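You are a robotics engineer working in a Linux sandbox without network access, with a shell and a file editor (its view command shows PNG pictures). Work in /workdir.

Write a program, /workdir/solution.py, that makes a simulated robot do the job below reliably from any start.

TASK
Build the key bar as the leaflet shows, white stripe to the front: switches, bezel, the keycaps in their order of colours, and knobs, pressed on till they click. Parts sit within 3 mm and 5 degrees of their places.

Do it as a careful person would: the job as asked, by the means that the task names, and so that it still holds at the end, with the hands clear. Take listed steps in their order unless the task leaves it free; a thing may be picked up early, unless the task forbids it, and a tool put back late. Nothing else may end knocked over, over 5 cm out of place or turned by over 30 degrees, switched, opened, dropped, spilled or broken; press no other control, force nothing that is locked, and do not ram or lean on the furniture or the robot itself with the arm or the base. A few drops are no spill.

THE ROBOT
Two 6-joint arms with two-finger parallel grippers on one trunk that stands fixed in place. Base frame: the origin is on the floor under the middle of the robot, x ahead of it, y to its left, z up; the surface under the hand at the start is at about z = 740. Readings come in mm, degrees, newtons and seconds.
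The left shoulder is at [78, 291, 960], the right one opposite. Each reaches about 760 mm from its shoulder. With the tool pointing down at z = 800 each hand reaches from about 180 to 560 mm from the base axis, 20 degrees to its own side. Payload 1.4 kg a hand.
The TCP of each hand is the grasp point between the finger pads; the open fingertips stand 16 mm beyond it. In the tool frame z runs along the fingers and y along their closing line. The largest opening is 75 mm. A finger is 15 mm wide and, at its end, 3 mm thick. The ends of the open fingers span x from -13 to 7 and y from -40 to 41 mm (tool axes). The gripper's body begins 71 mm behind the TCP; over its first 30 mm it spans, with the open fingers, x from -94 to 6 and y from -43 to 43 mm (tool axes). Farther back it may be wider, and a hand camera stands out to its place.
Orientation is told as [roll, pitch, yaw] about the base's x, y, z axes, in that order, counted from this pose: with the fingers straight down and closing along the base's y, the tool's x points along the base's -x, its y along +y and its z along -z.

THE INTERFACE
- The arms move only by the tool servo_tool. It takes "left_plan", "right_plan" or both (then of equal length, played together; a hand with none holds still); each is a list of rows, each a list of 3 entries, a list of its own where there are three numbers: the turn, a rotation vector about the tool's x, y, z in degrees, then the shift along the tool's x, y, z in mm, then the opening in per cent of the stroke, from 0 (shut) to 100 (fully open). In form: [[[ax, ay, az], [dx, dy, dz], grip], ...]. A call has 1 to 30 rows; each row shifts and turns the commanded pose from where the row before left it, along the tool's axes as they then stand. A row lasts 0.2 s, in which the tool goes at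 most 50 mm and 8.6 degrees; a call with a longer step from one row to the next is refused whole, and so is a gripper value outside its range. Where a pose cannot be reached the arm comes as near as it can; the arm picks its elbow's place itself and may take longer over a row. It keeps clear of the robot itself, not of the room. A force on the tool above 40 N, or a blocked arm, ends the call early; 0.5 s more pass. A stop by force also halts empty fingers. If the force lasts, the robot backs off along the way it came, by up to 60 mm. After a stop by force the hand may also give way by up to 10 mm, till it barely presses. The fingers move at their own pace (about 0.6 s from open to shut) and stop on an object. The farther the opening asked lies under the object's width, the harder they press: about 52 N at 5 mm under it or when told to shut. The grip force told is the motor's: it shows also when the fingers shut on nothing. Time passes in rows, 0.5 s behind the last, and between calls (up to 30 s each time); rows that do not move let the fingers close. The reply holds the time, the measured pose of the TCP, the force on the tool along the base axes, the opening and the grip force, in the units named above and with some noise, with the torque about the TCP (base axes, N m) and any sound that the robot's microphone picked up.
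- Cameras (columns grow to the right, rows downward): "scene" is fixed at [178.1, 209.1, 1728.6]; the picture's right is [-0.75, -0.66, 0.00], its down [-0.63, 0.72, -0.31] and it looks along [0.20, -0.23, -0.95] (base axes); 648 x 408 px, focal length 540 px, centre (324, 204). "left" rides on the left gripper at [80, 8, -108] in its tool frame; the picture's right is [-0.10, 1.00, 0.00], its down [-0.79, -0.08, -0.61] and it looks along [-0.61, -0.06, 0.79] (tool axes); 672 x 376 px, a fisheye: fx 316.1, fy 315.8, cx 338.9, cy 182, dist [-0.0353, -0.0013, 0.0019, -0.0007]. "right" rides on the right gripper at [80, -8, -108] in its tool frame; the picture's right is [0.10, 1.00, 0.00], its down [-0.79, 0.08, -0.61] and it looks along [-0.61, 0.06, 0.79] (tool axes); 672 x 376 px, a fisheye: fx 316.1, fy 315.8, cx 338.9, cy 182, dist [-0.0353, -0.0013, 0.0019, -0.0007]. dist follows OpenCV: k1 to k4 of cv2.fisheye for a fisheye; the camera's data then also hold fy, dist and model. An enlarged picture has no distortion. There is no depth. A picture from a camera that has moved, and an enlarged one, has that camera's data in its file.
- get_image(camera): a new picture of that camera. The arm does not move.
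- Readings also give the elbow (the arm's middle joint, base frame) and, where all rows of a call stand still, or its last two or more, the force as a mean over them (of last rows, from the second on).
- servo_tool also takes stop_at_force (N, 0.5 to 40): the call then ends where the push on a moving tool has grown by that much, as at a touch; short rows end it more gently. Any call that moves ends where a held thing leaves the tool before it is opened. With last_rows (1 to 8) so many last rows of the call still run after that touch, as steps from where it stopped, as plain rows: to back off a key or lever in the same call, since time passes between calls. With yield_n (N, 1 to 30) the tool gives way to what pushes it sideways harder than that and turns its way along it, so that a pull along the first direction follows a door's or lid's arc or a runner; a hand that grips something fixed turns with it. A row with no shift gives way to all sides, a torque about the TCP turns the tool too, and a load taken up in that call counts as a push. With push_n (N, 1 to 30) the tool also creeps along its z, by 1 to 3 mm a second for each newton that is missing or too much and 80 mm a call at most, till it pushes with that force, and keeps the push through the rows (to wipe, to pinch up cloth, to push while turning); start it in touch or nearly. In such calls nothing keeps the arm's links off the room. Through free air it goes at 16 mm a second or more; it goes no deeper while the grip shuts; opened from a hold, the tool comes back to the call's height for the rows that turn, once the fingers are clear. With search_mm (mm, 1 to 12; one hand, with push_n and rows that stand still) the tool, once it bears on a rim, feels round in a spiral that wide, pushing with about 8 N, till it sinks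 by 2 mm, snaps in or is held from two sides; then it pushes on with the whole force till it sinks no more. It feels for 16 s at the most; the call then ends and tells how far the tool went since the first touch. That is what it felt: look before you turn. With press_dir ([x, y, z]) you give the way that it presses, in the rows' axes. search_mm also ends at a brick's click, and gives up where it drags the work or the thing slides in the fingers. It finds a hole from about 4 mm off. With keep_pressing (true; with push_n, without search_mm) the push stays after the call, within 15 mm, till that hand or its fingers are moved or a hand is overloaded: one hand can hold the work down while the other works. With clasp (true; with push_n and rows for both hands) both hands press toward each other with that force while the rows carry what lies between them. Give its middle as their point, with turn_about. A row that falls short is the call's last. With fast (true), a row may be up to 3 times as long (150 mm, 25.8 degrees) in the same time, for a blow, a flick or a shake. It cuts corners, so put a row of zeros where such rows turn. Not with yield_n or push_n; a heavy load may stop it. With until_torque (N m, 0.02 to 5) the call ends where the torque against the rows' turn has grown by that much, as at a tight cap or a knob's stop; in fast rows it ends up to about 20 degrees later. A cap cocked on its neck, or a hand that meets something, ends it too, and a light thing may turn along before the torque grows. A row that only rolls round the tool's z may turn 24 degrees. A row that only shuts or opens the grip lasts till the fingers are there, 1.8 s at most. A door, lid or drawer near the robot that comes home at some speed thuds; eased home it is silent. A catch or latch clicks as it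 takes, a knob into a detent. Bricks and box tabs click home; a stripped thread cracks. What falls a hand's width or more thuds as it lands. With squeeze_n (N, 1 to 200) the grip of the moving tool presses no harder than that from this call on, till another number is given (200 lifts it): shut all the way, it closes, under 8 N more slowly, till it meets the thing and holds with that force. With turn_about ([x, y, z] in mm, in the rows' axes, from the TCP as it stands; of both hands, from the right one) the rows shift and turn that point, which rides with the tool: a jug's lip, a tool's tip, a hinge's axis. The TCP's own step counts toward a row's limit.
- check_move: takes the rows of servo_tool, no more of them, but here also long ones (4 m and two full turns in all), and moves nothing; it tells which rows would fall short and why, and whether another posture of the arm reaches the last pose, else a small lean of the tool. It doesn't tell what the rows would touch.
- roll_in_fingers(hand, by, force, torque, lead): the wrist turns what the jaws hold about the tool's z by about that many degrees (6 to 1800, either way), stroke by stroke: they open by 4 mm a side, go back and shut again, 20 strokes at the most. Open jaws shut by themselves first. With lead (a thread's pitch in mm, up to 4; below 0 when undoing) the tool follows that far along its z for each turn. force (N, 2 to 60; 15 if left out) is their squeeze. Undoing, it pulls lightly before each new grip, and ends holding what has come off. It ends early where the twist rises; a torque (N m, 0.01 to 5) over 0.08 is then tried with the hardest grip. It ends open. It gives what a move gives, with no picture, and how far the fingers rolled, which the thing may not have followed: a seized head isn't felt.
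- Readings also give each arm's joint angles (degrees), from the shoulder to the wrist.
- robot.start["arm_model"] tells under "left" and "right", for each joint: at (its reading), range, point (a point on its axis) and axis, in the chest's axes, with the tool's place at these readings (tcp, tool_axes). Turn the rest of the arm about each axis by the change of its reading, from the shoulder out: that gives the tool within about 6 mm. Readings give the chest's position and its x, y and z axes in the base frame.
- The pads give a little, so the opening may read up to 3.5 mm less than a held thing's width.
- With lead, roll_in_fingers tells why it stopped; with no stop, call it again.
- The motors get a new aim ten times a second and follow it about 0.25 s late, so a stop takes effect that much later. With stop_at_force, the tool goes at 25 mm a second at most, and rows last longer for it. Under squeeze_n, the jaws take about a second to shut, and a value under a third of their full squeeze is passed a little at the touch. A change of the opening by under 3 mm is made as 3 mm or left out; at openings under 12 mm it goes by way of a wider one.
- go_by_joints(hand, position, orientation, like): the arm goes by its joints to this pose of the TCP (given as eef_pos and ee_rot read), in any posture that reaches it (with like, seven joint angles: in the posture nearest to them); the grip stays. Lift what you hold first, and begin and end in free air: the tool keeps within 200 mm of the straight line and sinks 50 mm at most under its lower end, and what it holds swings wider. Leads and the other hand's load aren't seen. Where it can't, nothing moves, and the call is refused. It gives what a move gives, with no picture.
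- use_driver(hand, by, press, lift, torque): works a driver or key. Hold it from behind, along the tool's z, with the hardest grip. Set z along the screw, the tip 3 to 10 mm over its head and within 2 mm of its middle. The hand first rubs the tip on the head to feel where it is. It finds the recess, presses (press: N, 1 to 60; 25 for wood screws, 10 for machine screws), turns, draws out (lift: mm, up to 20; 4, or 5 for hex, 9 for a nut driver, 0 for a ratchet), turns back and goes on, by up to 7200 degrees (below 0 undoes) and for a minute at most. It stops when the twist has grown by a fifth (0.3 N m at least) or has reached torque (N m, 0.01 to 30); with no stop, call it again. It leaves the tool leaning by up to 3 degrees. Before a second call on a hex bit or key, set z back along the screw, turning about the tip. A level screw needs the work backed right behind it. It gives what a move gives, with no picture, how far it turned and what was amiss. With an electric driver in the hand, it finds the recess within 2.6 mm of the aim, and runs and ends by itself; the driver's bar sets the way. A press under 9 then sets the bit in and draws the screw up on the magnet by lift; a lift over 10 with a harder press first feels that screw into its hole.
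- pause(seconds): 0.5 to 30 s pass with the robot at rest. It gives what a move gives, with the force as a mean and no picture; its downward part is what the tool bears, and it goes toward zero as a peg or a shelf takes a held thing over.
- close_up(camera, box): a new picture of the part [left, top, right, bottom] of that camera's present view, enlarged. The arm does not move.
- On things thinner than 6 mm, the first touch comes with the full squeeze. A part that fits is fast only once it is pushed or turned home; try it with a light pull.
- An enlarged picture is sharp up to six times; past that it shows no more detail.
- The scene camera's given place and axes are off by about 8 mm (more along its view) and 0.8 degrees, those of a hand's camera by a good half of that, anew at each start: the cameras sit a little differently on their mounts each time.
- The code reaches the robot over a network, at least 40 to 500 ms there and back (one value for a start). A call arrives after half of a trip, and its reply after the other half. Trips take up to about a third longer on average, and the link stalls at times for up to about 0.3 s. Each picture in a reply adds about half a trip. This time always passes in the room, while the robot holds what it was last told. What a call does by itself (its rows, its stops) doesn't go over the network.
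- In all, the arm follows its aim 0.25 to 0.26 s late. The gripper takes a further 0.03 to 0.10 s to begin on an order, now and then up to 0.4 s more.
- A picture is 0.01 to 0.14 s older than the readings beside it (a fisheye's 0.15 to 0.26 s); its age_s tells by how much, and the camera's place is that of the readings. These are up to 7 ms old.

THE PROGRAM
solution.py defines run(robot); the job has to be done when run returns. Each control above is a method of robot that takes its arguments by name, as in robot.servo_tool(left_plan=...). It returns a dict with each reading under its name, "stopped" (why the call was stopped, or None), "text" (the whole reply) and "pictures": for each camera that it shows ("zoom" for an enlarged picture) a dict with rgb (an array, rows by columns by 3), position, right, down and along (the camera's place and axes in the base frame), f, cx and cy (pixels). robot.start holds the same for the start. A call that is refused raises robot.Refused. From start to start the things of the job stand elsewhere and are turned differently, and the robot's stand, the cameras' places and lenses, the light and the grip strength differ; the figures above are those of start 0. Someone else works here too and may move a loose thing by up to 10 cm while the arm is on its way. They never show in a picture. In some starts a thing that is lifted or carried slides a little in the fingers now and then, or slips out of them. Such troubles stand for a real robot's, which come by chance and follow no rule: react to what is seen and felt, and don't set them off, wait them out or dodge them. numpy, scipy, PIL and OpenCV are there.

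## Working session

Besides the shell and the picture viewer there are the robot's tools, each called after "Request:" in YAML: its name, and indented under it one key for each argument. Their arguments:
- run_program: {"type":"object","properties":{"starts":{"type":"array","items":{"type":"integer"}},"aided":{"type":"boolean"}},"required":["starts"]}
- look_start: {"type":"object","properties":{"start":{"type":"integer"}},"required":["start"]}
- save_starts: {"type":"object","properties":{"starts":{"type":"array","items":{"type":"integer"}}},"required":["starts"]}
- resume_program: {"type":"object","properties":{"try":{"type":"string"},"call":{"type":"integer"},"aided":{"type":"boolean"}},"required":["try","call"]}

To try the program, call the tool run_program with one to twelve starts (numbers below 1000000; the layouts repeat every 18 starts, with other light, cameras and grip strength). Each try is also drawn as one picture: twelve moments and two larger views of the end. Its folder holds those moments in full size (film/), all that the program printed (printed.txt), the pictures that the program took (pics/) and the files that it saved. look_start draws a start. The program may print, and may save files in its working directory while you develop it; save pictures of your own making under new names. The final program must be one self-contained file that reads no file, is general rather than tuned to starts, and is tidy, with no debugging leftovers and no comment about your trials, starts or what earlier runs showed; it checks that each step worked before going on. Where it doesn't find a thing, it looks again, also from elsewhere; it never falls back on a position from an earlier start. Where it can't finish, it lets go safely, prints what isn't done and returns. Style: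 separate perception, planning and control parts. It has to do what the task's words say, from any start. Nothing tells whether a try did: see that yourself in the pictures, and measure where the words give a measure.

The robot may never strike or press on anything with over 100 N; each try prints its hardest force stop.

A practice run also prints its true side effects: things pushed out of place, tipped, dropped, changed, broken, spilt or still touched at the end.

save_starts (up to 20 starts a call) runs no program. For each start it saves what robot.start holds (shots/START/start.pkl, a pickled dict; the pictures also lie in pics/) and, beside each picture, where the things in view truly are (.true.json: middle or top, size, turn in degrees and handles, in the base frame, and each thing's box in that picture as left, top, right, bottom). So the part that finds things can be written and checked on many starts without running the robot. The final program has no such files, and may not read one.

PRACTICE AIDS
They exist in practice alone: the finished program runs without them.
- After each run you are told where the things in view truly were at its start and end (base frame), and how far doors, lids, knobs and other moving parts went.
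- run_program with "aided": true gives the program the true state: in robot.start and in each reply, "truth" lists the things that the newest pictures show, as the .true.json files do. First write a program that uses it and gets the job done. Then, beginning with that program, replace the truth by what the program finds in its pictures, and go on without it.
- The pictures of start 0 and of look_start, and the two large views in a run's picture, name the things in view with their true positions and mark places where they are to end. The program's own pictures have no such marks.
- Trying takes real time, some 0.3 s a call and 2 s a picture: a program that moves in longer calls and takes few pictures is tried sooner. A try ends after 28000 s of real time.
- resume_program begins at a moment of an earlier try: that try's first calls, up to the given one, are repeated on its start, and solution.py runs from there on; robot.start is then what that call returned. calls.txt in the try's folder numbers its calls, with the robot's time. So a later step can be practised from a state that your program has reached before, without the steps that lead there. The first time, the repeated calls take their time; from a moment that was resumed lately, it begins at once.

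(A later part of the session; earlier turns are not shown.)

```bash
cd /workdir && cat src/i_job.py
```

```text
# ======================================================================================
# Control: looking over the table
# ======================================================================================

class Crew:
    """Both hands; one works while the other keeps out of the way."""

    # Stations: distance from the arm's base, swing inward, height, tilt outward, roll.
    PARK = (240, -30, 970, 0, 0)
    ROUNDS = ([(260, 15, 1000, 0, 0), (300, 38, 1000, 0, 30), (400, 32, 920, 10, -30),
               (380, 26, 1000, 10, 0), (460, 14, 1000, 20, 0), (300, 2, 1000, 0, 30)],
              [(380, 50, 1000, 10, 30), (460, 22, 1000, 20, 30), (520, 2, 930, 28, 0),
               (380, -4, 1000, 10, 30), (220, -10, 1000, 0, 30)])

    def __init__(self, link):
        self.hands = [Hand(link, side) for side in ("left", "right")]
        self.afield, self.calibrated, self.surveys = set(self.hands), False, 0
        self.random = np.random.default_rng(0)

    def park(self, but=None):
        for hand in self.hands:
            if hand in self.afield and hand is not but:
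                hand.travel(hand.arm.station(*self.PARK))
                self.afield.remove(hand)

    def take(self, hand):
        self.park(but=hand)
        self.afield.add(hand)
        return hand

    def align_cameras(self):
        """Dark things behind the fingers hide their outline, so a camera may have to look from several stations."""
        for hand in self.hands:
            for station, enough in zip([None] + self.ROUNDS[0], (0.72, 0.72, 0.7, 0.65, 0.6, 0.55, 0.5)):
                if not hand.aligned:
                    if station:
                        self.take(hand).opening = hand.STROKE
                        hand.travel(hand.arm.station(*station))
                    hand.align_camera(enough)
            if not hand.aligned:
                raise Setback(f"the {hand.side} camera does not see its fingers")

    def worth_a_look(self, hand, patch, wanted, views):
        """Whether the patch could be a wanted thing that has not been sighted often enough."""
        kind = patch.kinds[0]
        sighted = [sighting for view in views if view.hand is hand or self.calibrated for sighting in view.sightings
                   if sighting.thing.kind in patch.kinds and sighting.fit.support > 0.7
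                   and norm(sighting.thing.middle[:2] - patch.pose[:2, 3]) < 20]
        if kind is CASE:
            return len(sighted) < (3 if self.calibrated else 5) or sum(abs(found.stripe) for found in sighted) < 1.8
        return len(sighted) < (2 if self.calibrated or kind is SWITCH else 3) and bool(set(patch.kinds) & set(wanted))

    def observe(self, hand, fitted, views, thorough):
        """Takes a whole view, and recognises its patches in enlarged ones."""
        view = View(hand, hand.read_joints, hand.look(), gripper_shape(hand.width))
        shot("view", view.picture, (), (), True, tool=hand.pose, width=hand.width)  #DEV
        wanted, zooms = [CASE] + [seat.kind for seat in SEATS if seat not in fitted], []
        for patch in TopView(view.picture, hand.blockers).candidates(BEZEL not in wanted, thorough):
            if not self.worth_a_look(hand, patch, wanted, views):
                continue
            outline, long = carry(patch.pose, rectangle(*patch.size + 20, 0)), patch.kinds[0].long
            zoom = next((zoom for zoom in zooms if zoom.contains(zoom.project(outline)).all()), None)
            if zoom is None:
                zoom = hand.look(patch.pose[:3, 3], patch.size[0] + 60 if long else 130)
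                zooms += [] if long else [zoom]
            found = recognise(zoom, patch, bar_shape(fitted), hand.blockers, self.calibrated)
            if found:
                thing, fit = found
                stripe = stripe_evidence(zoom, fit.pose, hand.blockers) if thing.kind is CASE else 0.0
                view.sightings.append(Sighting(thing, fit, inverse(hand.pose) @ fit.pose, stripe, view.picture))
        return view

    def read_stripe(self, bar, evidence):
        """Looks at the case from the side till it is clear where its stripe is, and turns its pose to agree."""
        for hand, station in side_views(self.hands, bar.pose)[self.surveys:50:12]:
            if abs(evidence) < 0.7:
                self.take(hand).opening = 0
                hand.travel(station)
                picture = hand.look(bar.middle, 260)
                fit = find_again(picture, bar, hand.blockers, 14)
                shot("side", picture, [(bar.shape, fit.pose)], hand.blockers)  #DEV
                evidence += convincing(fit, CASE) * stripe_evidence(picture, fit.pose, hand.blockers)
        if abs(evidence) < 0.7:
            raise Setback("the case's stripe was not seen")
        bar.pose = bar.pose @ turn(z=180 * (evidence < 0))

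    def survey(self, fitted):
        """Looks from station after station till the case and all loose parts are found.
        Each later survey looks from somewhat elsewhere."""
        self.align_cameras()
        self.surveys += 1
        views, wanted = [], [seat.kind for seat in SEATS if seat not in fitted]
        for stations in self.ROUNDS:
            for hand in sorted(self.hands, key=lambda hand: hand not in self.afield):
                self.take(hand).opening = 0
                for station in stations:
                    elsewhere = self.random.uniform(-1, 0.5, 5) * (30, 8, 20, 0, 15) * (self.surveys > 1)
                    hand.travel(hand.arm.station(*station + elsewhere))
                    views.append(self.observe(hand, fitted, views, stations is self.ROUNDS[-1]))
            if not self.calibrated:
                Calibration(self.hands, views).apply()
                self.calibrated = True
            scene = Scene(views, fitted)
            log_scene(scene); save_scene(scene, self.hands)  #DEV
            found = [thing.kind for thing in scene.loose]
            if scene.bar and all(found.count(kind) >= wanted.count(kind) for kind in wanted):
                break
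        if scene.bar is None:
            raise Setback("the case was not found")
        if scene.stripe < 0.7:
            self.read_stripe(scene.bar, scene.stripe)
        return scene


# ======================================================================================
# Control: handling one thing
# ======================================================================================

def locate(hand, scene, thing, point, radius, others=()):
    """Measures a thing that should lie within that radius of where it was last seen, and gives the picture.
    If it is not found, the arm comes to rest and looks again, a little wider."""
    near = [other for other in scene.things if other is not thing and norm(other.middle - point) < 160]
    for _ in range(2):
        picture = hand.look(point, 230 if thing.kind.long else 56 + 2 * radius)
        blockers = hand.blockers + list(others) + [(other.shape, other.pose) for other in near]
        fit = find_again(picture, thing, blockers, radius)
        log("   located", thing.kind.name, outer_step(thing.pose, fit.pose), round(fit.support, 2), round(fit.length))  #DEV
        shot("locate", picture, [(thing.shape, fit.pose)], blockers, fit.support < 0.7, guess=thing.pose, kind=thing.kind.name)  #DEV
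        if convincing(fit, thing.kind):
            thing.pose = believed(thing, fit.pose, picture.eye, point)
            return picture
        hand.link.call("pause", seconds=0.5)
        radius += 6
    raise Setback(f"the {thing.kind.name} is not where it was")


class Handling:
    """One thing in one hand, from taking it to letting it go; `held` is its pose in the tool's frame."""

    SQUEEZE = 46
    PUSHES = (8, 14, 20, 26, 31, 35)
    LANDINGS = 12

    def __init__(self, scene, thing, grip):
        self.scene, self.thing, self.grip = scene, thing, grip
        self.hand, self.kind = grip.hand, thing.kind
        self.held = self.expected = None
        self.farther, self.last_gap, self.snaps = 0.0, np.inf, grip.hand.link.snaps

    @property
    def snapped(self):
        return self.hand.link.snaps > self.snaps

    @property
    def holding(self):
        return self.held is not None and self.hand.width > 1.5 and not self.snapped

    @property
    def pose(self):
        return self.hand.pose @ self.held

    @property
    def ray(self):
        """The line of sight to the held thing, in the tool's frame."""
        return unit(self.held[:3, 3] - self.hand.mount[:3, 3])

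    @property
    def overhang(self):
        """How far the fingertips reach below the held thing."""
        lowest = carry(self.hand.pose, gripper_points(self.hand.width))[:, 2].min()
        return max(carry(self.pose, self.thing.shape.corners)[:, 2].min() - lowest, 0.0)

    def locate(self, radius):
        """Measures the loose thing round the place of the grip."""
        thing = self.thing
        return locate(self.hand, self.scene, thing, thing.middle + thing.frame[:3, 0] * self.grip.hold.x, radius)

    def reach(self):
        """Brings the open fingers round the thing, guided by sight."""
        hand, thing, grip, higher = self.hand, self.thing, self.grip, self.hand.higher[self.kind]
        hand.opening, planned = grip.opening, thing.frame @ grip.pose
        hand.travel(shift(z=max(32, 0.9 * grip.tilt)) @ planned)
        eye = self.locate(14).eye
        if abs(outer_step(planned, thing.frame @ grip.pose)[5]) > 15 or hand.arm.room(thing.frame @ grip.pose) < -8:
            thing.pose = thing.resting_pose(eye)
            raise Replan(f"the {self.kind.name} cannot be taken as planned")
        for slack in np.linspace(1, 2, 8):
            hand.lower(shift(z=higher - 0.6 * grip.hold.leeway) @ thing.frame @ grip.pose, False)
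            self.locate(3)
            miss = outer_step(shift(z=higher) @ thing.frame @ grip.pose, hand.pose)
            log("   pick miss", miss)  #DEV
            if grip.tolerates(miss, unit(hand.pose[:2, 1]), slack):
                return
        raise Setback(f"the fingers did not come round the {self.kind.name}")

    def lift(self):
        """Shuts the fingers, which squares the thing up between them, and lifts it.
        In a holder, too wide a grip is on the holder's rim, and too narrow a one is over the part."""
        hand, thing = self.hand, self.thing
        hand.set_opening(0, squeeze_n=self.SQUEEZE)
        excess = hand.width + 1.1 - self.grip.hold.width
        if abs(excess) > 2.3:
            if thing.support == HOLDER and not self.kind.long:
                hand.higher[self.kind] = np.clip(hand.higher[self.kind] + 1.5 * np.sign(excess), -1.5, 3)
            raise Replan(f"the fingers shut at {hand.width:.1f} mm, not on the {self.kind.name}")
        x, _, z, _, lean, _ = own_step(hand.pose, thing.frame @ self.grip.pose)
        thing.shape = thing.shape if self.kind is CASE else self.kind.shape
        self.expected = make_pose((x, 0, z), (0, lean, 0)) @ inverse(thing.frame @ self.grip.pose) @ thing.pose
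        if not thing.upright:
            self.expected = squared(thing.shape, self.expected)
        self.held, hand.cargo = self.expected, carry(self.expected, thing.shape.corners)
        hand.load = 3.3 if self.kind is CASE else 0.0
        hand.hoist(32)
        self.check_hold()

    def check_hold(self, others=()):
        """Measures how the thing sits in the fingers, and gives the picture."""
        hand = self.hand
        if hand.width < self.grip.hold.width - 4:
            raise Setback(f"the {self.kind.name} has slipped from the fingers")
        picture = hand.look(carry(hand.pose, (0, 0, 16)), 240 if self.kind.long else 70)
        fit, slid = find_in_hand(picture, self.thing.shape, hand.pose, self.expected, hand.blockers + list(others))
        log("   held", own_step(self.expected, inverse(hand.pose) @ fit.pose), round(fit.support, 2), round(fit.length), "SLID" * slid)  #DEV
        shot("held", picture, [(self.thing.shape, fit.pose)], hand.blockers, fit.support < 0.6 or slid, tool=hand.pose, held=self.expected, kind=self.kind.name)  #DEV
        if fit.support < 0.3:
            raise Setback(f"the {self.kind.name} does not sit in the fingers as it should")
        self.held = inverse(hand.pose) @ fit.pose
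        if slid:
            self.expected, self.farther = self.held, 0.0
        self.held = shift(*self.ray * self.farther) @ self.held
        return picture

    def let_go(self):
        hand = self.hand
        self.held, hand.cargo, hand.load = None, hand.cargo[:0], 0.0
        hand.set_opening(hand.opening or hand.width + 10)
        hand.rise(36)

    def land(self, goal):
        try:
            self.hand.lower(goal @ inverse(self.held), True, self.held[:3, 3])
        except Bump:
            self.hand.play([self.hand.joints])

    def set_down(self, goal):
        """Sets the thing down on the table and checks that it lies there."""
        hand, thing = self.hand, self.thing
        hand.travel(shift(z=30) @ goal @ inverse(self.held))
        self.check_hold()
        goal = shift(z=self.overhang) @ goal
        for allowed in (4, 4, 5, 6, 8, 10):
            self.land(goal)
            self.check_hold()
            miss = outer_step(goal, self.pose)
            log("   set down", miss, hand.push)  #DEV
            down = norm(miss[:2]) < allowed and miss[2] < 0.6 * allowed + 1.6
            if down or miss[2] > 8 and hand.push > 5 and not self.kind.long:
                break
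        if not down:
            self.scene.avoid(carry(goal, thing.shape.corners))
            raise Setback(f"the {self.kind.name} did not come down on the table")
        if hand.push < 3:
            hand.press([3 + hand.load], self.held[:3, 3])
        log("   touch down", outer_step(goal, self.pose), hand.push)  #DEV
        thing.pose, thing.support = self.pose, TABLE
        if tilt_of(goal) < 30:
            thing.pose = shift(*thing.middle[:2], TABLE) @ turn(z=heading(thing.frame)) @ lying(thing.shape)
        self.let_go()
        eye = self.locate(14).eye
        thing.pose = thing.resting_pose(eye)

    def sight(self, place):
        """Measures the held part and the bar in one picture, and gives the miss."""
        bar = self.scene.bar
        picture = self.check_hold([(bar.shape, bar.pose)])
        fit = follow_bar(picture, bar.shape, bar.pose, self.hand.blockers + [(self.thing.shape, self.pose)])
        if fit.support > 0.5:
            bar.pose = fit.pose
        log("   bar", round(fit.support, 2), round(fit.length), "SIGHT", outer_step(place, inverse(bar.pose) @ self.pose), "F", self.hand.push)  #DEV
        shot("sight", picture, [(self.thing.shape, self.pose), (bar.shape, fit.pose)], self.hand.blockers)  #DEV
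        return miss_of(self.kind, place, inverse(bar.pose) @ self.pose)

    def feel_distance(self, place, height):
        """A picture hardly tells how far away a small part is; a part that rests at its perch does.
        A height well above the perch is taken for it only if it comes twice running."""
        gap = height - self.kind.perch
        again, self.last_gap = abs(gap - self.last_gap) < 0.8, gap
        if not self.kind.long and -1 < gap < (5 if again else 2.5):
            step = np.clip(self.farther - 0.7 * gap / (self.hand.pose[:3, :3] @ self.ray)[2], -3, 6) - self.farther
            self.held, self.farther = shift(*self.ray * step) @ self.held, self.farther + step
            log("   farther", round(self.farther, 2))  #DEV
        return miss_of(self.kind, place, inverse(self.scene.bar.pose) @ self.pose)

    def is_in(self, miss, doubt):
        return miss.aside < 2.2 and miss.across < self.kind.snug + doubt and miss.height < self.kind.entry

    def try_at(self, place, aim, doubt):
        """Lands the part that far beside its place and presses it if it is in; tells whether it may be let go.
        One that rests on the lead-in is first helped down by a light push."""
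        hand, kind = self.hand, self.kind
        self.land(self.scene.bar.pose @ shift(*aim, kind.entry - 2) @ place)
        if not self.snapped:
            miss = self.sight(place)
            if miss.aside < 1.8 and miss.height < kind.perch - 0.2 and not self.is_in(miss, doubt):
                hand.press(self.PUSHES[:1], self.held[:3, 3])
                miss = miss if self.snapped else self.sight(place)
        if not self.snapped:
            miss = self.feel_distance(place, miss.height)
            if not self.is_in(miss, doubt):
                return False
            hand.press(self.PUSHES[:1] if kind is BEZEL else self.PUSHES, self.held[:3, 3], miss.height - kind.proud)
        if self.snapped:
            return True
        miss = self.sight(place)
        return miss.height < kind.proud + 1.2 if kind is BEZEL else self.is_in(miss, 0.0)

    def fit_on(self, place):
        """Lands the part on its place in the bar's frame till it is in, and lets it go."""
        hand, bar, seeker = self.hand, self.scene.bar, Seeker()
        hand.travel(bar.pose @ shift(0, -58 * self.kind.long, 42) @ place @ inverse(self.held))
        locate(hand, self.scene, bar, carry(bar.pose, place[:3, 3]), 10, [(self.thing.shape, self.pose)])
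        self.sight(place)
        for landing in range(self.LANDINGS):
            if self.overhang > self.kind.entry - 0.6:
                raise Replan(f"the {self.kind.name} has slid too far up between the fingers")
            if self.try_at(place, seeker.aim, 0.08 * landing):
                return self.let_go()
            seeker.missed_at(outer_step(place, inverse(bar.pose) @ self.pose)[:2])
            log("   aim", seeker.aim)  #DEV
        raise Setback(f"the {self.kind.name} did not go on")


# ======================================================================================
# Control: the job
# ======================================================================================

class Job:
    """Fills the seats in the leaflet's order; after a setback it looks over the table again.

    `tried` holds, for each seat that a part was brought to, how many snaps had been heard till then.
    """

    SETBACKS_PER_STEP = 8

    def __init__(self, robot):
        self.link = Link(robot)
        self.crew = Crew(self.link)
        self.scene = self.planner = self.handling = None
        self.fitted, self.tried, self.failed_grips, self.in_doubt = [], {}, [], True

    @property
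    def remaining(self):
        return [seat for seat in SEATS if seat not in self.fitted]

    def take(self, thing, grip):
        self.crew.take(grip.hand)
        log("TAKE", thing.kind.name, P(thing.pose), grip.hand.side, "x", grip.hold.x, "tilt", grip.tilt, "joints", grip.hand.arm.joints_for(thing.frame @ grip.pose))  #DEV
        self.handling = Handling(self.scene, thing, grip)
        self.failed_grips.append(thing.frame @ grip.pose)
        self.handling.reach()
        self.handling.lift()
        self.failed_grips.pop()
        return self.handling

    def make_room(self, thing):
        """Sets aside a neighbour that keeps the fingers from the thing."""
        other = self.planner.hindrance(thing)
        if other:
            move = self.planner.move_aside(other, self.scene.bar.pose)
            self.take(other, move.grip).set_down(move.goal)
            raise Replan(f"the {other.kind.name} had to make way for the {thing.kind.name}")

    def fetch(self, thing, place):
        """Takes the thing in a grip that can put it in the place, if need be after setting it down elsewhere."""
        for enough in (Planner.REGRIP, 20, 20, 20, 20, np.inf):
            self.make_room(thing)
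            move = self.planner.move_for(thing, place, enough)
            log("PLAN", round(move.cost, 1), "last" if move.last else "stage", P(move.goal))  #DEV
            handling = self.take(thing, move.grip)
            if move.last:
                return handling, move.goal
            handling.set_down(move.goal)
        raise Setback(f"the {thing.kind.name} could not be taken in the right way")

    def arrange_case(self):
        """Lays the case with its stripe to the front where the hands can work on it."""
        bar, spot = self.scene.bar, self.planner.work_spot(self.remaining)
        if spot is None:
            return
        for thing, blocked in self.planner.in_the_way(spot[None]).items():
            if blocked[0]:
                move = self.planner.move_aside(thing, spot)
                self.take(thing, move.grip).set_down(move.goal)
        handling, goal = self.fetch(bar, spot)
        handling.set_down(goal)
        if not faces_front(bar.pose) or norm(bar.pose[:2, 3] - spot[:2, 3]) > 12:
            raise Setback("the case does not lie as it should")

    def inspect(self, hand, seat):
        """How high over the seat its part lies; None if it is not there."""
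        bar = self.scene.bar
        middle = carry(bar.pose @ seat.pose, seat.kind.shape.middle)
        picture = hand.look(middle, 240 if seat.kind.long else 80)
        rest = bar_shape([other for other in self.fitted if other is not seat])
        return height_on_seat(picture, seat, rest, bar.pose, hand.blockers)

    def is_home(self, seat, height):
        """The bezel has to lie flat; any other part has to be there and to have snapped."""
        return height is not None and (height < 3.5 if seat.kind is BEZEL else self.link.snaps > self.tried[seat])

    def hover_over(self, seat):
        """Brings a hand with shut fingers over the seat; gives it, and its pose on top of the part."""
        bar = self.scene.bar
        place = seat.pose @ shift(68 * (seat.kind is BEZEL))
        hand, stance = self.planner.stance_over(bar.pose @ place, seat.kind.shape.corners[:, 2].max())
        self.crew.take(hand).opening = 0
        hand.travel(shift(z=36) @ bar.pose @ place @ stance)
        locate(hand, self.scene, bar, carry(bar.pose, place[:3, 3]), 10)
        return hand, bar.pose @ place @ stance

    def push_home(self, seat):
        """Presses on a part that lies on the seat with shut fingers; tells whether it is home.
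        One that will not go home counts as loose again."""
        hand, tool = self.hover_over(seat)
        height = self.inspect(hand, seat)
        if height is not None and not self.is_home(seat, height):
            with suppress(Bump):
                hand.lower(shift(z=height) @ tool, True)
            if self.link.snaps == self.tried[seat]:
                hand.press(Handling.PUSHES)
            hand.rise(36)
            height = self.inspect(hand, seat)
        if height is not None:
            self.scene.note_seat(seat, None if self.is_home(seat, height) else height)
        return self.is_home(seat, height)

    def install(self, seat):
        """Puts a part on the seat; tells whether it is home."""
        bar = self.scene.bar
        thing = self.planner.handiest(seat.kind, bar.pose @ seat.pose)
        handling, goal = self.fetch(thing, bar.pose @ seat.pose)
        self.tried[seat] = self.link.snaps
        handling.fit_on(inverse(bar.pose) @ goal)
        self.scene.loose.remove(thing)
        return self.is_home(seat, self.inspect(handling.hand, seat))

    def fill(self, seat):
        log("SEAT", SEATS.index(seat), seat.kind.name, self.link.readings["time_s"])  #DEV
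        if not (seat in self.tried and self.push_home(seat) or self.install(seat) or self.push_home(seat)):
            raise Setback(f"the {seat.kind.name} is not on its seat")
        self.fitted.append(seat)
        self.failed_grips.clear()
        self.scene.bar.shape = bar_shape(self.fitted)

    def check_bar(self):
        """Looks at the finished bar once more; a part that is not on its seat is to be fitted again."""
        for seat in SEATS[len(SOCKETS) + 1:]:
            if self.inspect(self.hover_over(seat)[0], seat) is None:
                self.fitted.remove(seat)
                raise Setback(f"the {seat.kind.name} is not on its seat")
        if not faces_front(self.scene.bar.pose):
            raise Setback("the bar has turned")

    def free_hands(self):
        """Sets down what is held, on a free spot or else right below, and lifts the hand clear."""
        handling, self.handling = self.handling, None
        if handling is None:
            return
        hand, thing = handling.hand, handling.thing
        for _ in range(3):
            with suppress(Setback):
                if handling.holding:
                    hand.rise(30)
                    thing.pose = handling.pose
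                    tool = shift(z=handling.overhang + 1) @ hand.pose
                    grip = replace(handling.grip, pose=inverse(thing.frame) @ tool)
                    handling.set_down(self.planner.move_aside(thing, self.scene.bar.pose, [grip]).goal)
        with suppress(Bump):
            if handling.holding:
                hand.rise(TABLE - 3 - carry(hand.pose, hand.cargo)[:, 2].min(), 5, stop_at_force=8)
        handling.let_go()

    def look_over_table(self):
        """If the case is not found as it was last known, the part last tried may be on it after all."""
        try:
            return self.crew.survey(self.fitted)
        except Setback:
            if len(self.tried) == len(self.fitted):
                raise
            return self.crew.survey(list(self.tried))

    def work(self):
        if self.in_doubt:
            self.scene = self.look_over_table()
            self.planner = Planner(self.crew.hands, self.scene, self.failed_grips)
        self.arrange_case()
        for seat in self.remaining:
            self.fill(seat)
        self.check_bar()

    def carry_out(self):
        """Works till the bar is built or one step has failed too often; tells whether it is built."""
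        setbacks = [0] * (len(SEATS) + 1)
        while max(setbacks) < self.SETBACKS_PER_STEP:
            try:
                self.work()
                return True
            except Exception as trouble:
                print(f"Setback: {trouble}.")
                log("SETBACK", trouble); log_trouble(trouble)  #DEV
                setbacks[len(self.fitted)] += 1
                self.in_doubt = not isinstance(trouble, Replan) or setbacks[len(self.fitted)] % 3 == 0
            with suppress(Exception):
                self.free_hands()
        return False


def run(robot):
    job = Job(robot)
    built = job.carry_out()
    with suppress(Setback):
        job.crew.park()
    if built:
        print("The key bar is built.")
    else:
        print("Not done:", ", ".join(seat.kind.name for seat in job.remaining) or "the last check of the bar")
```

```bash
cd /workdir && cat src/d_topview.py && cat t56.py t58.py t59.py
```

```text
# ======================================================================================
# Perception: telling things by their colour in a view from above
# ======================================================================================

CELL = 1.5
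GRID = np.dstack(np.meshgrid(np.arange(170, 880, CELL), np.arange(-640, 640, CELL), [TABLE + 6], indexing="ij"))

# Each hue as log(red / green) and log(blue / green), counted from the mat's own, which is about tan.
TAN = (0.1, -0.2)
HUES = dict(mat=(0, 0), red=(0.9, 0.07), orange=(0.47, -0.6), yellow=(0.08, -0.9), green=(-0.66, -0.37),
            blue=(-0.45, 0.66), brown=(0.3, -0.1), pink=(0.3, 0.25), grey=(-0.08, 0.14),
            mint=(-0.45, 0.02), teal=(-0.7, 0.25))


def tints(rgb):
    """log(red / green), log(blue / green) and log brightness."""
    logs = np.log(rgb.astype(np.float32) + 8)
    return np.stack([logs[..., 0] - logs[..., 1], logs[..., 2] - logs[..., 1], logs.mean(-1)], -1)


def mat_tint(values):
    """The usual tint among those values that could be the tan mat's."""
    tan = (np.abs(values[:, :2] - TAN) < (0.13, 0.14)).all(1) & (values[:, 2] > 4.3)
    return np.median(values[tan] if tan.sum() > 50 else values, axis=0)


def hue_masks(values):
    """For each hue, which of the tints lie nearest to it."""
    nearest = np.argmin([np.linalg.norm(values - hue, axis=-1) for hue in HUES.values()], 0)
    return {name: nearest == index for index, name in enumerate(HUES)}


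def distances_to(mask):
    return np.minimum(cv2.distanceTransform((~mask).astype(np.uint8), cv2.DIST_L2, 5), 1000) * CELL


def grown(mask, distance):
    return distances_to(mask) <= distance


def smoothed(mask, gaps, specks):
    """The mask with its narrow gaps filled and its thin specks taken away."""
    return grown(~grown(~grown(mask, gaps / 2), gaps / 2 + specks / 2), specks / 2)


def cells_of(points):
    """The grid's row and column for each point."""
    index = np.round((np.asarray(points)[..., :2] - GRID[0, 0, :2]) / CELL).astype(int)
    return tuple(np.moveaxis(np.clip(index, 0, np.array(GRID.shape[:2]) - 1), -1, 0))


def footprint(*groups):
    """The cells under the convex outline of each group of points."""
    mask = np.zeros(GRID.shape[:2], np.uint8)
    for points in groups:
        cv2.fillConvexPoly(mask, cv2.convexHull(np.stack(cells_of(points)[::-1], -1).astype(np.int32)), 1)
    return mask > 0


def regions(mask, smallest, largest=np.inf):
    """The mask's connected parts of such an area, each as a mask."""
    _, labels, boxes, _ = cv2.connectedComponentsWithStats(mask.astype(np.uint8))
    areas = boxes[1:, 4] * CELL ** 2
    return [labels == 1 + index for index in np.flatnonzero((areas > smallest) & (areas < largest))]


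def rectangle_round(mask):
    """The centre, the sides and the angle of the smallest rectangle round the mask's cells."""
    return cv2.minAreaRect(GRID[mask][:, :2].astype(np.float32))


def outward_of(mask):
    """The cells that lie beside the mask's or farther from the robot's midline."""
    mask = cv2.dilate(mask.astype(np.uint8), np.ones((121, 9), np.uint8)) > 0
    right, left = np.split(mask, [cells_of((0, 0))[1]], axis=1)
    return np.hstack([np.maximum.accumulate(right[:, ::-1], 1)[:, ::-1], np.maximum.accumulate(left, 1)])


@dataclass
class Patch:
    """A patch of colour: the rectangle round it with its -y side to the front, the height of what it
    lies on, and what it could be."""
    pose: np.ndarray
    size: np.ndarray
    support: float
    kinds: list


class TopView:
    """A picture laid flat on the table, with a mask for each hue."""

    def __init__(self, picture, blockers):
        pixels = picture.project(GRID)
        coarse = GRID[::4, ::4]
        free = unhidden(picture.eye, coarse.reshape(-1, 3), blockers).reshape(coarse.shape[:2])
        hidden = np.kron(~free, np.ones((4, 4), bool))[:GRID.shape[0], :GRID.shape[1]]
        slant = np.linalg.norm(GRID - picture.eye, axis=2) / (picture.eye[2] - TABLE)
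        self.seen, self.steep = picture.contains(pixels) & (slant < 2.1) & ~grown(hidden, 12), slant < 1.55
        values = tints(sample(picture.rgb, pixels))
        self.tints = values - mat_tint(values[self.seen])
        self.masks = {name: mask & self.seen for name, mask in hue_masks(self.tints[..., :2]).items()}
        brightness = self.tints[..., 2]
        self.masks["dark"] = self.mask("grey", "mat") & (brightness < -0.9)
        self.masks["white"] = self.masks["grey"] & (brightness > -0.12)
        self.masks["mat"] &= ~self.masks["dark"]
        self.masks["grey"] &= ~self.mask("dark", "white")
        self.foreign = outward_of(smoothed(smoothed(self.mask("mint", "teal"), 0, 16), 90, 40))
        sheets = regions(smoothed(smoothed(self.masks["white"], 6, 18), 80, 40), 3000)
        self.paper = footprint(*(GRID[sheet] for sheet in sheets if min(rectangle_round(sheet)[1]) > 64))

    def mask(self, *names):
        return np.any([self.masks[name] for name in names], axis=0)

    def patches(self, mask, smallest, largest, kinds):
        """The mask's patches of such an area, but none on the leaflet or on a neighbouring mat."""
        elsewhere, found = self.foreign | grown(self.paper, 15) | (np.abs(GRID[..., 0] - 520) > 290), []
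        for inside in regions(mask, smallest, largest):
            centre, size, angle = rectangle_round(inside)
            along = STRIPE_TO_FRONT + wrapped(angle + 90 * (size[1] > size[0]) - STRIPE_TO_FRONT, 180)
            pose = make_pose((*centre, TABLE + 6), (0, 0, along))
            pink = max(self.masks["pink"][cells_of(carry(pose, circle(radius, 0)))].mean() for radius in (8, 16))
            if elsewhere[inside].mean() < 0.3:
                found.append(Patch(pose, np.sort(size)[::-1], HOLDER if pink > 0.35 else TABLE, kinds))
        return found

    def bars(self, mask, kind):
        """The mask's patches that have about the size of a long part."""
        patches = self.patches(smoothed(smoothed(mask, 3, 5), 26, 28), 6000, 26000, [kind])
        return [patch for patch in patches if 185 < patch.size[0] < 290 and patch.size[1] < 130]

    def candidates(self, covered, thorough):
        """Patches that could be parts; `covered` tells whether the bezel lies on the case, whose top may shine."""
        case = self.mask("brown", "grey", "dark", *CAPS) if covered else self.masks["grey"]
        shine = smoothed(self.masks["white"], 0, 8) & ~grown(self.paper, 15)
        found = self.bars(case, CASE) or self.bars(case | shine, CASE)
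        found += [] if covered else self.bars(self.masks["brown"], BEZEL)
        pale = self.mask("white", "dark") | self.masks["grey"] & grown(self.masks["white"], 6)
        pale &= thorough | ~footprint(*(carry(patch.pose, rectangle(*patch.size + 6, 0)) for patch in found))
        for colour in set(CAPS) - {"white"}:
            found += self.patches(smoothed(self.masks[colour], 3, 7), 120, 1200, [CAPS[colour]])
        near_white = grown(smoothed(self.masks["white"], 0, 3), 14) & self.steep
        return found + [patch for patch in self.patches(smoothed(pale, 8, 8), 110, 1500, [SWITCH, KNOB, CAPS["white"]])
                        if patch.size[0] < 60 and (thorough or near_white[cells_of(patch.pose[:3, 3])])]

    def front_edge(self):
        """How clearly the table's bright front edge shows, and how far ahead it lies for each column."""
        light = cv2.GaussianBlur(self.tints[..., 2], (0, 0), 1.0)
        drop = np.where(self.seen & np.roll(self.seen, 5, 0), np.clip(light - np.roll(light, 5, 0), -0.1, 0.2), 0)
        columns = np.flatnonzero(np.abs(GRID[0, :, 1]) < 400)[::3]
        rows = np.flatnonzero((GRID[:, 0, 0] > 200) & (GRID[:, 0, 0] < 460))
        slopes = np.tan(np.radians(np.arange(-6, 6.1, 0.5)))
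        lifts = np.round(slopes[:, None] * GRID[0, columns, 1] / CELL).astype(int)
        scores = drop[np.maximum(rows[None, :, None] + lifts[:, None], 0), columns].mean(2)
        slope, row = np.unravel_index(scores.argmax(), scores.shape)
        return float(scores.max()), GRID[rows[row], 0, 0] + slopes[slope] * GRID[0, :, 1]
import glob,re,numpy as np,sys
for d in sorted(glob.glob(sys.argv[1])):
    L=open(d+'/log.txt').read().split('\n'); out={'l':[],'r':[]}; last={}; armed=False
    for i,l in enumerate(L):
        if 'pick miss' in l: armed=True
        m=re.match(r'\s+(\S+) ([lr]) n(\d+) \[(.*?)\]',l)
        if m:
            p=np.array(m[4].split(),float)
            if armed and int(m[3])<=3 and m[2] in last:
                dlt=p-last[m[2]]; out[m[2]].append(f'{dlt[0]:+.0f}/{dlt[2]:+.0f}' if np.linalg.norm(dlt)>1.5 else '.')
            armed=False; last[m[2]]=p
    print(d[5:],'L',' '.join(out['l']),' R',' '.join(out['r']))
exec(open('/workdir/plan_test.py').read())
hands,sc=load_scene(sys.argv[1]); pl=Planner(hands,sc,[])
knob=max((t for t in sc.loose if t.kind is KNOB),key=lambda t:t.middle[0]); sc.loose=[knob]
print(P(knob.pose))
obs=pl.obstacles(knob)
for g in pl.all_grips(knob.holds,TILTS):
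    tool=knob.frame@g.pose; room=g.hand.arm.room(tool)
    if room>-12:
        pts=carry(tool,gripper_points(g.opening)); gap=pts[:,2]-obs[0][0][cells_of(pts)]
        print(g.hand.side,g.tilt,g.hand.arm.joints_for(tool).round(),'room',round(float(room),1),'gap',gap.min().round(1),pts[gap.argmin()].round())
exec(open('/workdir/lib.py').read())
d=pickle.load(open(sys.argv[1],'rb')); h=d['fixtures'].astype(np.float32)
im=cv2.applyColorMap(np.clip((h-740)*3,0,255).astype(np.uint8),cv2.COLORMAP_JET); im[h<741]=230
for n,T,s in d['things']:
    c=cells_of(T[:3,3]); cv2.circle(im,(int(c[1]),int(c[0])),5,(0,0,0),1)
cv2.imwrite(sys.argv[2],cv2.resize(im[::-1,::-1],None,fx=1.5,fy=1.5,interpolation=cv2.INTER_NEAREST))
```

```bash
cd /workdir && cat src/e_things.py
```

```text
# ======================================================================================
# Perception: recognising things, and measuring them from near
# ======================================================================================

@dataclass(eq=False)
class Thing:
    """A part that lies loose, or the case with what has been fitted to it."""
    kind: Kind
    shape: Shape
    pose: np.ndarray
    support: float

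    @property
    def upright(self):
        return self.kind.long or tilt_of(self.pose) < 25

    @property
    def propped(self):
        return self.kind.long and tilt_of(self.pose) > 7

    @property
    def middle(self):
        return carry(self.pose, self.shape.middle)

    @property
    def corners(self):
        return carry(self.pose, self.shape.corners)

    @property
    def bottom(self):
        return self.corners[:, 2].min()

    @property
    def frame(self):
        """The frame for its grips: level with the thing's own y, at its origin or, if it is tipped,
        under its middle. A propped thing's leans with it."""
        position = self.pose[:3, 3] if self.upright else (*self.middle[:2], self.bottom)
        return self.pose if self.propped else make_pose(position, (0, 0, bearing(self.pose[:3, 1]) - 90))

    def resting_pose(self, eye):
        """The pose in which it looks the same from the eye and rests on its support."""
        pose = levelled(self.pose) if self.upright and not self.propped else self.pose
        return settled(self.shape, pose, eye, self.support)

    @property
    def holds(self):
        """A thing that does not lie level is gripped wherever the fingers get at it, to be set down anew."""
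        if self.propped:
            return [replace(hold, heights=(np.interp(share, (0, 1), hold.heights), hold.heights[1]), final=False,
                            play=play, cost=hold.cost + 2 * share + 20 / play)
                    for hold in self.kind.holds for share in (0, 0.35) for play in (12, 21)]
        if self.upright:
            return self.kind.holds
        top, width, length = np.ptp(self.corners[:, 2]), self.kind.holds[0].width, np.ptp(self.shape.corners[:, 2])
        bands = [(2.5, 13), (top - 7.5, top)]
        across = [Hold(0, (0, 180), width, band, False, cost=index) for index, band in enumerate(bands)]
        endwise = [Hold(0, (90, 270), length, band, False, cost=2 + index) for index, band in enumerate(bands)]
        return across[:1 if self.kind.round else 2] + endwise * (abs(tilt_of(self.pose) - 90) < 20)


def settled(shape, pose, eye, support):
    """The pose slid along the line of sight till the shape rests at the support's height."""
    ray = carry(pose, shape.middle) - eye
    gap = carry(pose, shape.corners)[:, 2].min() - support
    return shift(*(-ray * gap / ray[2])) @ pose


def spun_level(kind, pose):
    """Of the poses in which a tipped thing looks the same, the one whose y lies most level."""
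    spins = [pose @ turn(z=angle) for angle in range(0, 360, 1 if kind.round else kind.period)]
    return pose if kind.long or not 20 < tilt_of(pose) < 170 else min(spins, key=lambda spun: spun[2, 0])


def convincing(fit, kind):
    return fit.support > 0.55 and fit.length > (200 if kind.long else 25)


def vetted(picture, fit, kind, points, blockers):
    """A middling fit of a part of one hue counts only if the picture shows that hue at these points."""
    if kind.hue is None or fit.support > 0.85:
        return fit
    masks = hue_masks(tints(sample(picture.rgb, picture.project(points)[None]))[0, :, :2] - TAN)
    agrees, shown = masks[kind.hue] | (kind.hue == "grey") & masks["mat"], unhidden(picture.eye, points, blockers)
    log("   hue", kind.name, round(fit.support, 2), (agrees & shown).sum(), shown.sum())  #DEV
    return fit if (agrees & shown).sum() >= 0.3 * shown.sum() else Fit(fit.pose)


def try_as(picture, patch, thing, leans, blockers):
    """Fits the thing to the patch, upright or in any of these leans; a long one's height is in doubt, too."""
    shape, kind = thing.shape, thing.kind
    yaws = (-5, 0, 5) if kind.long else range(0, 360 if leans else kind.period, 20 if len(leans) > 3 else 15)
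    heights = thing.support + np.array((-28, -14, 0, 14, 28) if kind.long else [0])
    guesses = [settled(shape, patch.pose @ turn(z=yaw) @ lean @ shift(*-shape.middle), picture.eye, height)
               for lean in leans or [turn()] for yaw in yaws for height in heights]
    prior = prior_of((20, 20, 10), (8, 8, 10) if leans else (3, 3, 10))
    count = 3 + 3 * kind.long + min(len(leans), 4)
    fit = search_shape(picture, shape, guesses, prior, blockers, 21 if kind.long else 9, count)
    for reach in (4, 1) if kind.long else (1,):
        if fit.support > 0.4:
            fit = better(fit_shape(picture, shape, fit.pose, prior, blockers, reach), fit, 1.05)
    return fit


def recognise(picture, patch, shape_of_bar, blockers, disturbed):
    """The thing that explains the patch best, with its fit. Upright things are tried first, then tipped
    ones, and if things may have been disturbed, those that lie askew; these have to fit clearly better."""
    trials = ([(kind, [], False) for kind in patch.kinds]
              + [(kind, [turn(y=tip) for tip in kind.tipped], False) for kind in patch.kinds if kind.tipped]
              + [(kind, kind.askew, True) for kind in patch.kinds if disturbed])
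    thing, best = None, Fit(patch.pose)
    for kind, leans, askew in trials:
        if best.support > (0.7 if leans and tilt_of(best.pose) < 7 else 0.78 if askew else 0.85):
            break
        support = TABLE if kind is CASE else patch.support
        shape = shape_of_bar if kind is CASE else kind.shape if leans or kind.long else kind.shape_on(support)
        fit = try_as(picture, patch, Thing(kind, shape, patch.pose, support), leans, blockers)
        if convincing(fit, kind) and fit.merit > best.merit * (1.15 if askew else 1) and fit.support > 0.62 * askew:
            fit.pose = spun_level(kind, fit.pose)
            thing, best = Thing(kind, shape, fit.pose, support), fit
    log("   seen", patch.pose[:2, 3], patch.support, patch.kinds[0].name, "->", thing and thing.kind.name, round(best.support, 2), round(best.length), round(tilt_of(best.pose)))  #DEV
    shot("seen", picture, [(thing.shape, best.pose)] if thing else [(Shape().add_line(rectangle(*patch.size, 0), UP), patch.pose)], blockers, best.support < 0.7, patch=patch)  #DEV
    return thing and (thing, best)


def stripe_evidence(picture, case, blockers):
    """Up to 1 if the stripe is where this pose of the case has it, down to -1 if it is on the other side."""
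    eye = carry(inverse(case), picture.eye)
    side = np.sign(eye[1])
    points = carry(case, lattice((-10.2, -3.5), [side * BAR_WIDTH / 2], np.arange(-45, 46, 3))[:, ::-1])
    pixels = picture.project(points)
    shown = (picture.contains(pixels) & unhidden(picture.eye, points, blockers)).reshape(2, -1).all(0)
    slant = (abs(eye[1]) - BAR_WIDTH / 2) / norm(eye)
    if slant < 0.27 or slant * picture.scale_at(case[:3, 3]) < 0.45 or shown.mean() < 0.5:
        return 0.0
    stripe, above = sample(picture.colours(), pixels.reshape(2, -1, 2))[:, shown, 0]
    log("   stripe", side, round(slant, 2), np.median(stripe), np.median(above), slant * picture.scale_at(case[:3, 3]))  #DEV
    return float(-side * np.interp(np.median(stripe / np.maximum(above, 1)), (1.01, 1.05, 1.15, 1.28), (-1, 0, 0, 1)))


def find_again(picture, thing, blockers, radius):
    """Fits a thing that should lie within that radius of where it was last seen.
    The bar looks much the same a key farther on; that is believed only if it fits clearly better."""
    kind = thing.kind
    turning = radius >= 5 and not (kind.round and thing.upright)
    guesses = swivelled(thing.pose, np.array([-1, 0, 1] if turning else [0]) * (radius / 4 if kind.long else 10))
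    lean = 0.7 if thing.upright and not thing.propped else 4
    fit = Fit(thing.pose)
    for lifts, height, count in (([0], 1.2, 3), ((-4, -2, 0, 2, 4), 6, 9)):
        if fit.support < 0.7:
            lifted = [shift(z=lift) @ guess for guess in guesses for lift in lifts]
            prior = prior_of((radius, radius, height), (lean, lean, 1 + radius / 2))
            prior += kind.round * prior_of((np.inf,) * 3, (np.inf, np.inf, 0.05), thing.pose)
            fit = better(fit, search_shape(picture, thing.shape, lifted, prior, blockers, radius, count), 1.1)
    if kind is CASE and radius >= 5:
        rivals = [search_shape(picture, thing.shape, [fit.pose @ shift(PITCH * keys)], prior, blockers, 3, 1)
                  for keys in (-2, -1, 1, 2)]
        log("   rivals", np.array([rival.merit / max(fit.merit, 1) for rival in rivals]))  #DEV
        fit = better(fit, max(rivals, key=lambda rival: rival.merit), 1.3)
    return vetted(picture, fit, kind, carry(fit.pose, kind.shape.middle + lattice(*[(-4, 0, 4)] * 3)), blockers)


def believed(thing, fitted, eye, point):
    """The fitted pose; but a thing that is seen edge-on shows only the direction to that point of it,
    and keeps its distance and its turn."""
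    if eye[2] > thing.corners[:, 2].max() + 20:
        return fitted
    ray = unit(carry(fitted @ inverse(thing.pose), point) - eye)
    return shift(*(eye + ray * norm(point - eye) - point)) @ thing.pose


def follow_bar(picture, shape, pose, blockers):
    """Fits the bar in a near picture, taken a small move after the last."""
    fit = fit_shape(picture, shape, pose, prior_of((1.2, 1.2, 0.6), (0.4, 0.4, 0.7)), blockers, 2.5)
    if fit.support < 0.75:
        prior = prior_of((4, 3, 1.2), (0.5, 0.5, 1))
        fit = better(fit, search_shape(picture, shape, [pose], prior, blockers, 7, 5), 1.1)
    return fit


def squared(shape, held):
    """The pose of a held shape once the fingers have turned its nearest axis into their closing line."""
    axis = max(held[:3, :3].T, key=lambda axis: abs(axis[1]))
    across = np.cross(axis * np.sign(axis[1]), (0, 1, 0))
    middle = carry(held, shape.middle)
    return make_pose(middle, unit(across) * np.degrees(np.arcsin(norm(across)))) @ shift(*-middle) @ held


@dataclass
class Miss:
    """How far a part is from its place on the bar: level in all, across the bar, and above."""
    aside: float
    across: float
    height: float


def miss_of(kind, place, pose):
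    """The miss of a part at this pose in the bar's frame; of a long one, at its worse end."""
    points = lattice(SHAFTS if kind.long else [0], [0], [0])
    misses = carry(pose, points) - carry(place, points)
    return Miss(np.linalg.norm(misses[:, :2], axis=1).max(), np.abs(misses[:, 1]).max(), misses[:, 2].max())


def height_on_seat(picture, seat, rest, case, blockers):
    """How high over the seat its part lies, or None if it is not there; `rest` is the bar's shape without it."""
    shape = seat.shape
    prior = prior_of((2, 2, 1), (0.7, 0.7, 1))
    base = fit_shape(picture, rest, case, prior, blockers + [(shape, case @ seat.pose)], 2.5)
    case = base.pose if base.support > 0.5 else case
    place = case @ seat.pose
    fit = fit_shape(picture, shape, place, prior_of((0.5, 0.5, 2), (1, 1, 2)), blockers + [(rest, case)])
    fit = vetted(picture, fit, seat.kind, carry(place, lattice((-2, 0, 2), (-2, 0, 2), [0])), blockers)
    miss = miss_of(seat.kind, seat.pose, inverse(case) @ fit.pose)
    across_sight = norm(np.cross((fit.pose - place)[:3, 3], unit(place[:3, 3] - picture.eye)))
    log("   inspect", seat.kind.name, outer_step(seat.pose, inverse(case) @ fit.pose), round(fit.support, 2), round(fit.length), "bar", round(base.support, 2))  #DEV
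    shot("inspect", picture, [(shape, fit.pose), (rest, base.pose)], blockers)  #DEV
    return miss.height if fit.support > 0.56 and (miss.aside < 2 or across_sight < 2 and not seat.kind.long) else None


def find_in_hand(picture, shape, tool, held, blockers):
    """Fits a held part; tells also whether it has slid away from where it was held.
    In the hand's shadow its colour may not show."""
    prior = prior_of((0.25, 0.25, 0.25), (0.7, 0.7, 1.5), tool)
    steady = fit_shape(picture, shape, tool @ held, prior, blockers, 1.0)
    if steady.support < 0.55:
        steady = better(steady, fit_shape(picture, shape.uncued(), tool @ held, prior, blockers, 1.0), 2.0)
    if steady.support > 0.8:
        return steady, False
    ways = [tool[:3, 2]] + [-UP] * bool(tool[2, 2] > -0.97)
    guesses = [shift(*way * slide) @ tool @ held for way in ways for slide in range(-4, 15, 2)]
    slid = search_shape(picture, shape, guesses, prior_of((1, 0.3, 1.5), (0.7, 3, 1.5), tool), blockers, 2.5, 5)
    credible = slid.support > 0.6 or norm((slid.pose - steady.pose)[:3, 3]) < 6
    return (slid, True) if credible and slid.merit > 1.3 * steady.merit + 3 else (steady, False)


# ======================================================================================
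# Perception: the scene as a whole
# ======================================================================================

@dataclass(eq=False)
class Sighting:
    """A thing as one view shows it; `seen` is its pose in the tool's frame."""
    thing: Thing
    fit: Fit
    seen: np.ndarray
    stripe: float
    picture: Picture

    @property
    def rank(self):
        return self.fit.support ** 3 * self.picture.scale_at(self.thing.middle)

    def doubt(self, long, small):
        """The covariance of an error along the line of sight, as that share of the distance."""
        along = (self.thing.middle - self.picture.eye) * (long if self.thing.kind.long else small)
        return np.outer(along, along)

    def bottom_by(self, sightings):
        """The height of the thing's lowest corner, by where the lines of sight to it cross."""
        thing = self.thing
        same = [other for other in sightings
                if other.thing.kind is thing.kind and norm(other.thing.middle - thing.middle) < 25]
        weights = [np.linalg.inv(4 * np.eye(3) + other.doubt(0.005, 0.03)) for other in same]
        middle = np.linalg.solve(sum(weights), sum(weight @ other.thing.middle for weight, other in zip(weights, same)))
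        return thing.bottom + middle[2] - thing.middle[2]


@dataclass(eq=False)
class View:
    """A hand camera's whole picture with the things recognised in it."""
    hand: object
    read_joints: np.ndarray
    picture: Picture
    gripper: Shape
    sightings: list = field(default_factory=list)

    def top_view(self):
        """Places the picture and its things by the hand's present calibration."""
        tool = self.hand.arm.forward(self.read_joints + self.hand.offsets)
        self.picture.pose = tool @ self.hand.mount
        for sighting in self.sightings:
            sighting.thing.pose = tool @ sighting.seen
        return TopView(self.picture, [(self.gripper, tool)])


class Scene:
    """The case (`bar`), the loose parts, the heights of all else, and the mat's free ground.

    `stripe` tells how sure it is that the case's stripe is where its pose has it.
    """

    def __init__(self, views, seats):
        """The seats are those that hold their parts."""
        masks, edges = False, []
        for view in views:
            top = view.top_view()
            masks |= np.array([top.seen, top.masks["mat"], top.masks["pink"], top.paper, top.foreign])
            edges.append(top.front_edge())
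        seen, mat, pink, paper, foreign = masks
        holders = footprint(*(GRID[part] for part in regions(smoothed(smoothed(pink & ~mat, 0, 6), 34, 20), 1000)))
        sightings = sorted((sighting for view in views for sighting in view.sightings), key=lambda found: -found.rank)
        for sighting, bottom in [(sighting, sighting.bottom_by(sightings)) for sighting in sightings]:
            log("   bottom", sighting.thing.kind.name, sighting.thing.middle, round(sighting.thing.bottom, 1), round(bottom, 1))  #DEV
            self.put_down(sighting.thing, sighting.picture.eye, bottom, holders)
        self.bar, self.stripe = self.turned_by_stripe([found for found in sightings if found.thing.kind is CASE])
        self.loose = []
        for sighting in sightings:
            if self.is_new(sighting, seats) and not (foreign | paper)[cells_of(sighting.thing.middle)]:
                self.loose.append(sighting.thing)
        self.fixtures = self.fixture_heights(seen & ~mat, holders, paper)
        self.ground = smoothed(seen, 30, 0) & ~grown(foreign, 10) & (GRID[..., 0] > self.front_edge(edges) + 5)

    @staticmethod
    def put_down(thing, eye, bottom, holders):
        """Moves a sighted thing along the line of sight onto the table, a holder, or whatever else it lies on."""
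        kind = thing.kind
        if thing.upright and not kind.long:
            inside = [holders[cells_of(carry(settled(kind.shape, thing.pose, eye, height), kind.shape.middle))]
                      for height in (TABLE, HOLDER)]
            level, doubt = HOLDER if any(inside) else TABLE, 15
        else:
            on_holder = kind is BEZEL and not thing.propped and bottom > (TABLE + HOLDER) / 2
            level, doubt = HOLDER if on_holder else TABLE, 9 if kind.long else 5
        thing.support = level if bottom < level + doubt else bottom
        if thing.upright and kind is not CASE:
            thing.shape = kind.shape_on(thing.support)
        thing.pose = thing.resting_pose(eye)

    @staticmethod
    def turned_by_stripe(sightings):
        """The best sighting of the case, turned as the stripe tells, and how clearly it does."""
        if not sightings:
            return None, 0.0
        bar = sightings[0].thing
        along = bar.pose[:3, 0]
        evidence = sum(sighting.stripe * np.sign(sighting.thing.pose[:3, 0] @ along) for sighting in sightings)
        bar.pose = bar.pose @ turn(z=180 * (evidence < 0))
        return bar, abs(evidence)

    def is_new(self, sighting, seats):
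        """Whether this is a loose part that has not been listed yet. Over the bar, a part has to lie
        on top of it, and is not loose if it stands on a seat."""
        thing, bar, eye = sighting.thing, self.bar, sighting.picture.eye
        wanted = any(seat.kind is thing.kind for seat in SEATS if seat not in seats)
        listed = any(other.kind is thing.kind not in (SWITCH, KNOB) or norm(other.middle[:2] - thing.middle[:2]) < 15
                     for other in self.loose)
        if listed or not wanted:
            return False
        if bar is None or bar.propped:
            return True
        if thing.support < bar.pose[2, 3] - 6 and unhidden(eye, thing.middle[None], [(bar.shape, bar.pose)])[0]:
            return True
        ray = unit(thing.middle - eye)
        beside = [norm(np.cross(carry(bar.pose @ seat.pose, seat.kind.shape.middle) - eye, ray)) for seat in seats]
        seated = min(beside, default=np.inf) < (8 if thing.upright or sighting.fit.support < 0.75 else 0)
        return thing.bottom > bar.pose[2, 3] - 6 and sighting.fit.support > 0.7 and not seated

    def fixture_heights(self, not_mat, holders, paper):
        """The heights of the holders with their low borders, of the leaflet, and of what is not known."""
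        things = footprint(*(thing.corners for thing in self.things))
        high = ~grown(~holders, 8) | footprint(
            *(thing.corners for thing in self.loose if thing.kind is BEZEL and thing.support == HOLDER))
        unknown = smoothed(not_mat & ~grown(things | holders, 20), 0, 10)
        paper = paper & ~things
        return np.select([paper, unknown, high, holders],
                         [TABLE + 15 + 2 * distances_to(~paper), TABLE + 18, HOLDER - 0.6, TABLE + 4],
                         TABLE).astype(np.float32)

    @property
    def things(self):
        return self.loose + ([self.bar] if self.bar else [])

    def front_edge(self, edges):
        """Where the table begins; if that does not show clearly, at the nearest of the things."""
        clearness, edge = max(edges, key=lambda found: found[0])
        middles = np.array([thing.middle for thing in self.things] + [GRID[-1, 0]])
        log("   edge", round(clearness, 2), np.mean(edge))  #DEV
        if clearness < 0.05 or (middles[:, 0] < edge[cells_of(middles)[1]] - 10).any():
            return middles[:, 0].min() - 10
        return edge

    def note_seat(self, seat, height=None):
        """Notes that no part lies loose on the seat or, with a height, that its part does, that high over it."""
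        place, shape = self.bar.pose @ seat.pose, seat.shape
        self.loose = [thing for thing in self.loose if thing.kind is not seat.kind
                      or norm((thing.middle - carry(place, shape.middle))[:2]) > 12]
        if height is not None:
            pose = shift(z=max(height, 0)) @ place
            self.loose.append(Thing(seat.kind, shape, pose, carry(pose, shape.corners)[:, 2].min()))

    def avoid(self, points):
        """Notes that something unknown lies under these points."""
        self.fixtures = np.maximum(self.fixtures, footprint(points) * np.float32(TABLE + 18))

    def heights(self, without=()):
        """The height at each cell, with these things left out."""
        heights = self.fixtures.copy()
        for thing in set(self.things) - set(without):
            for vertices, _ in thing.shape.solids:
                corners = carry(thing.pose, vertices)
                heights = np.maximum(heights, footprint(corners) * np.float32(corners[:, 2].max()))
        return heights

    def room_on_mat(self, without, edge_bonus):
        """How far each cell is from the nearest obstacle; the mat's edge may be that much nearer."""
        room = np.minimum(distances_to(self.heights(without) > TABLE + 1), distances_to(~self.ground) + edge_bonus)
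        return room * self.ground
```

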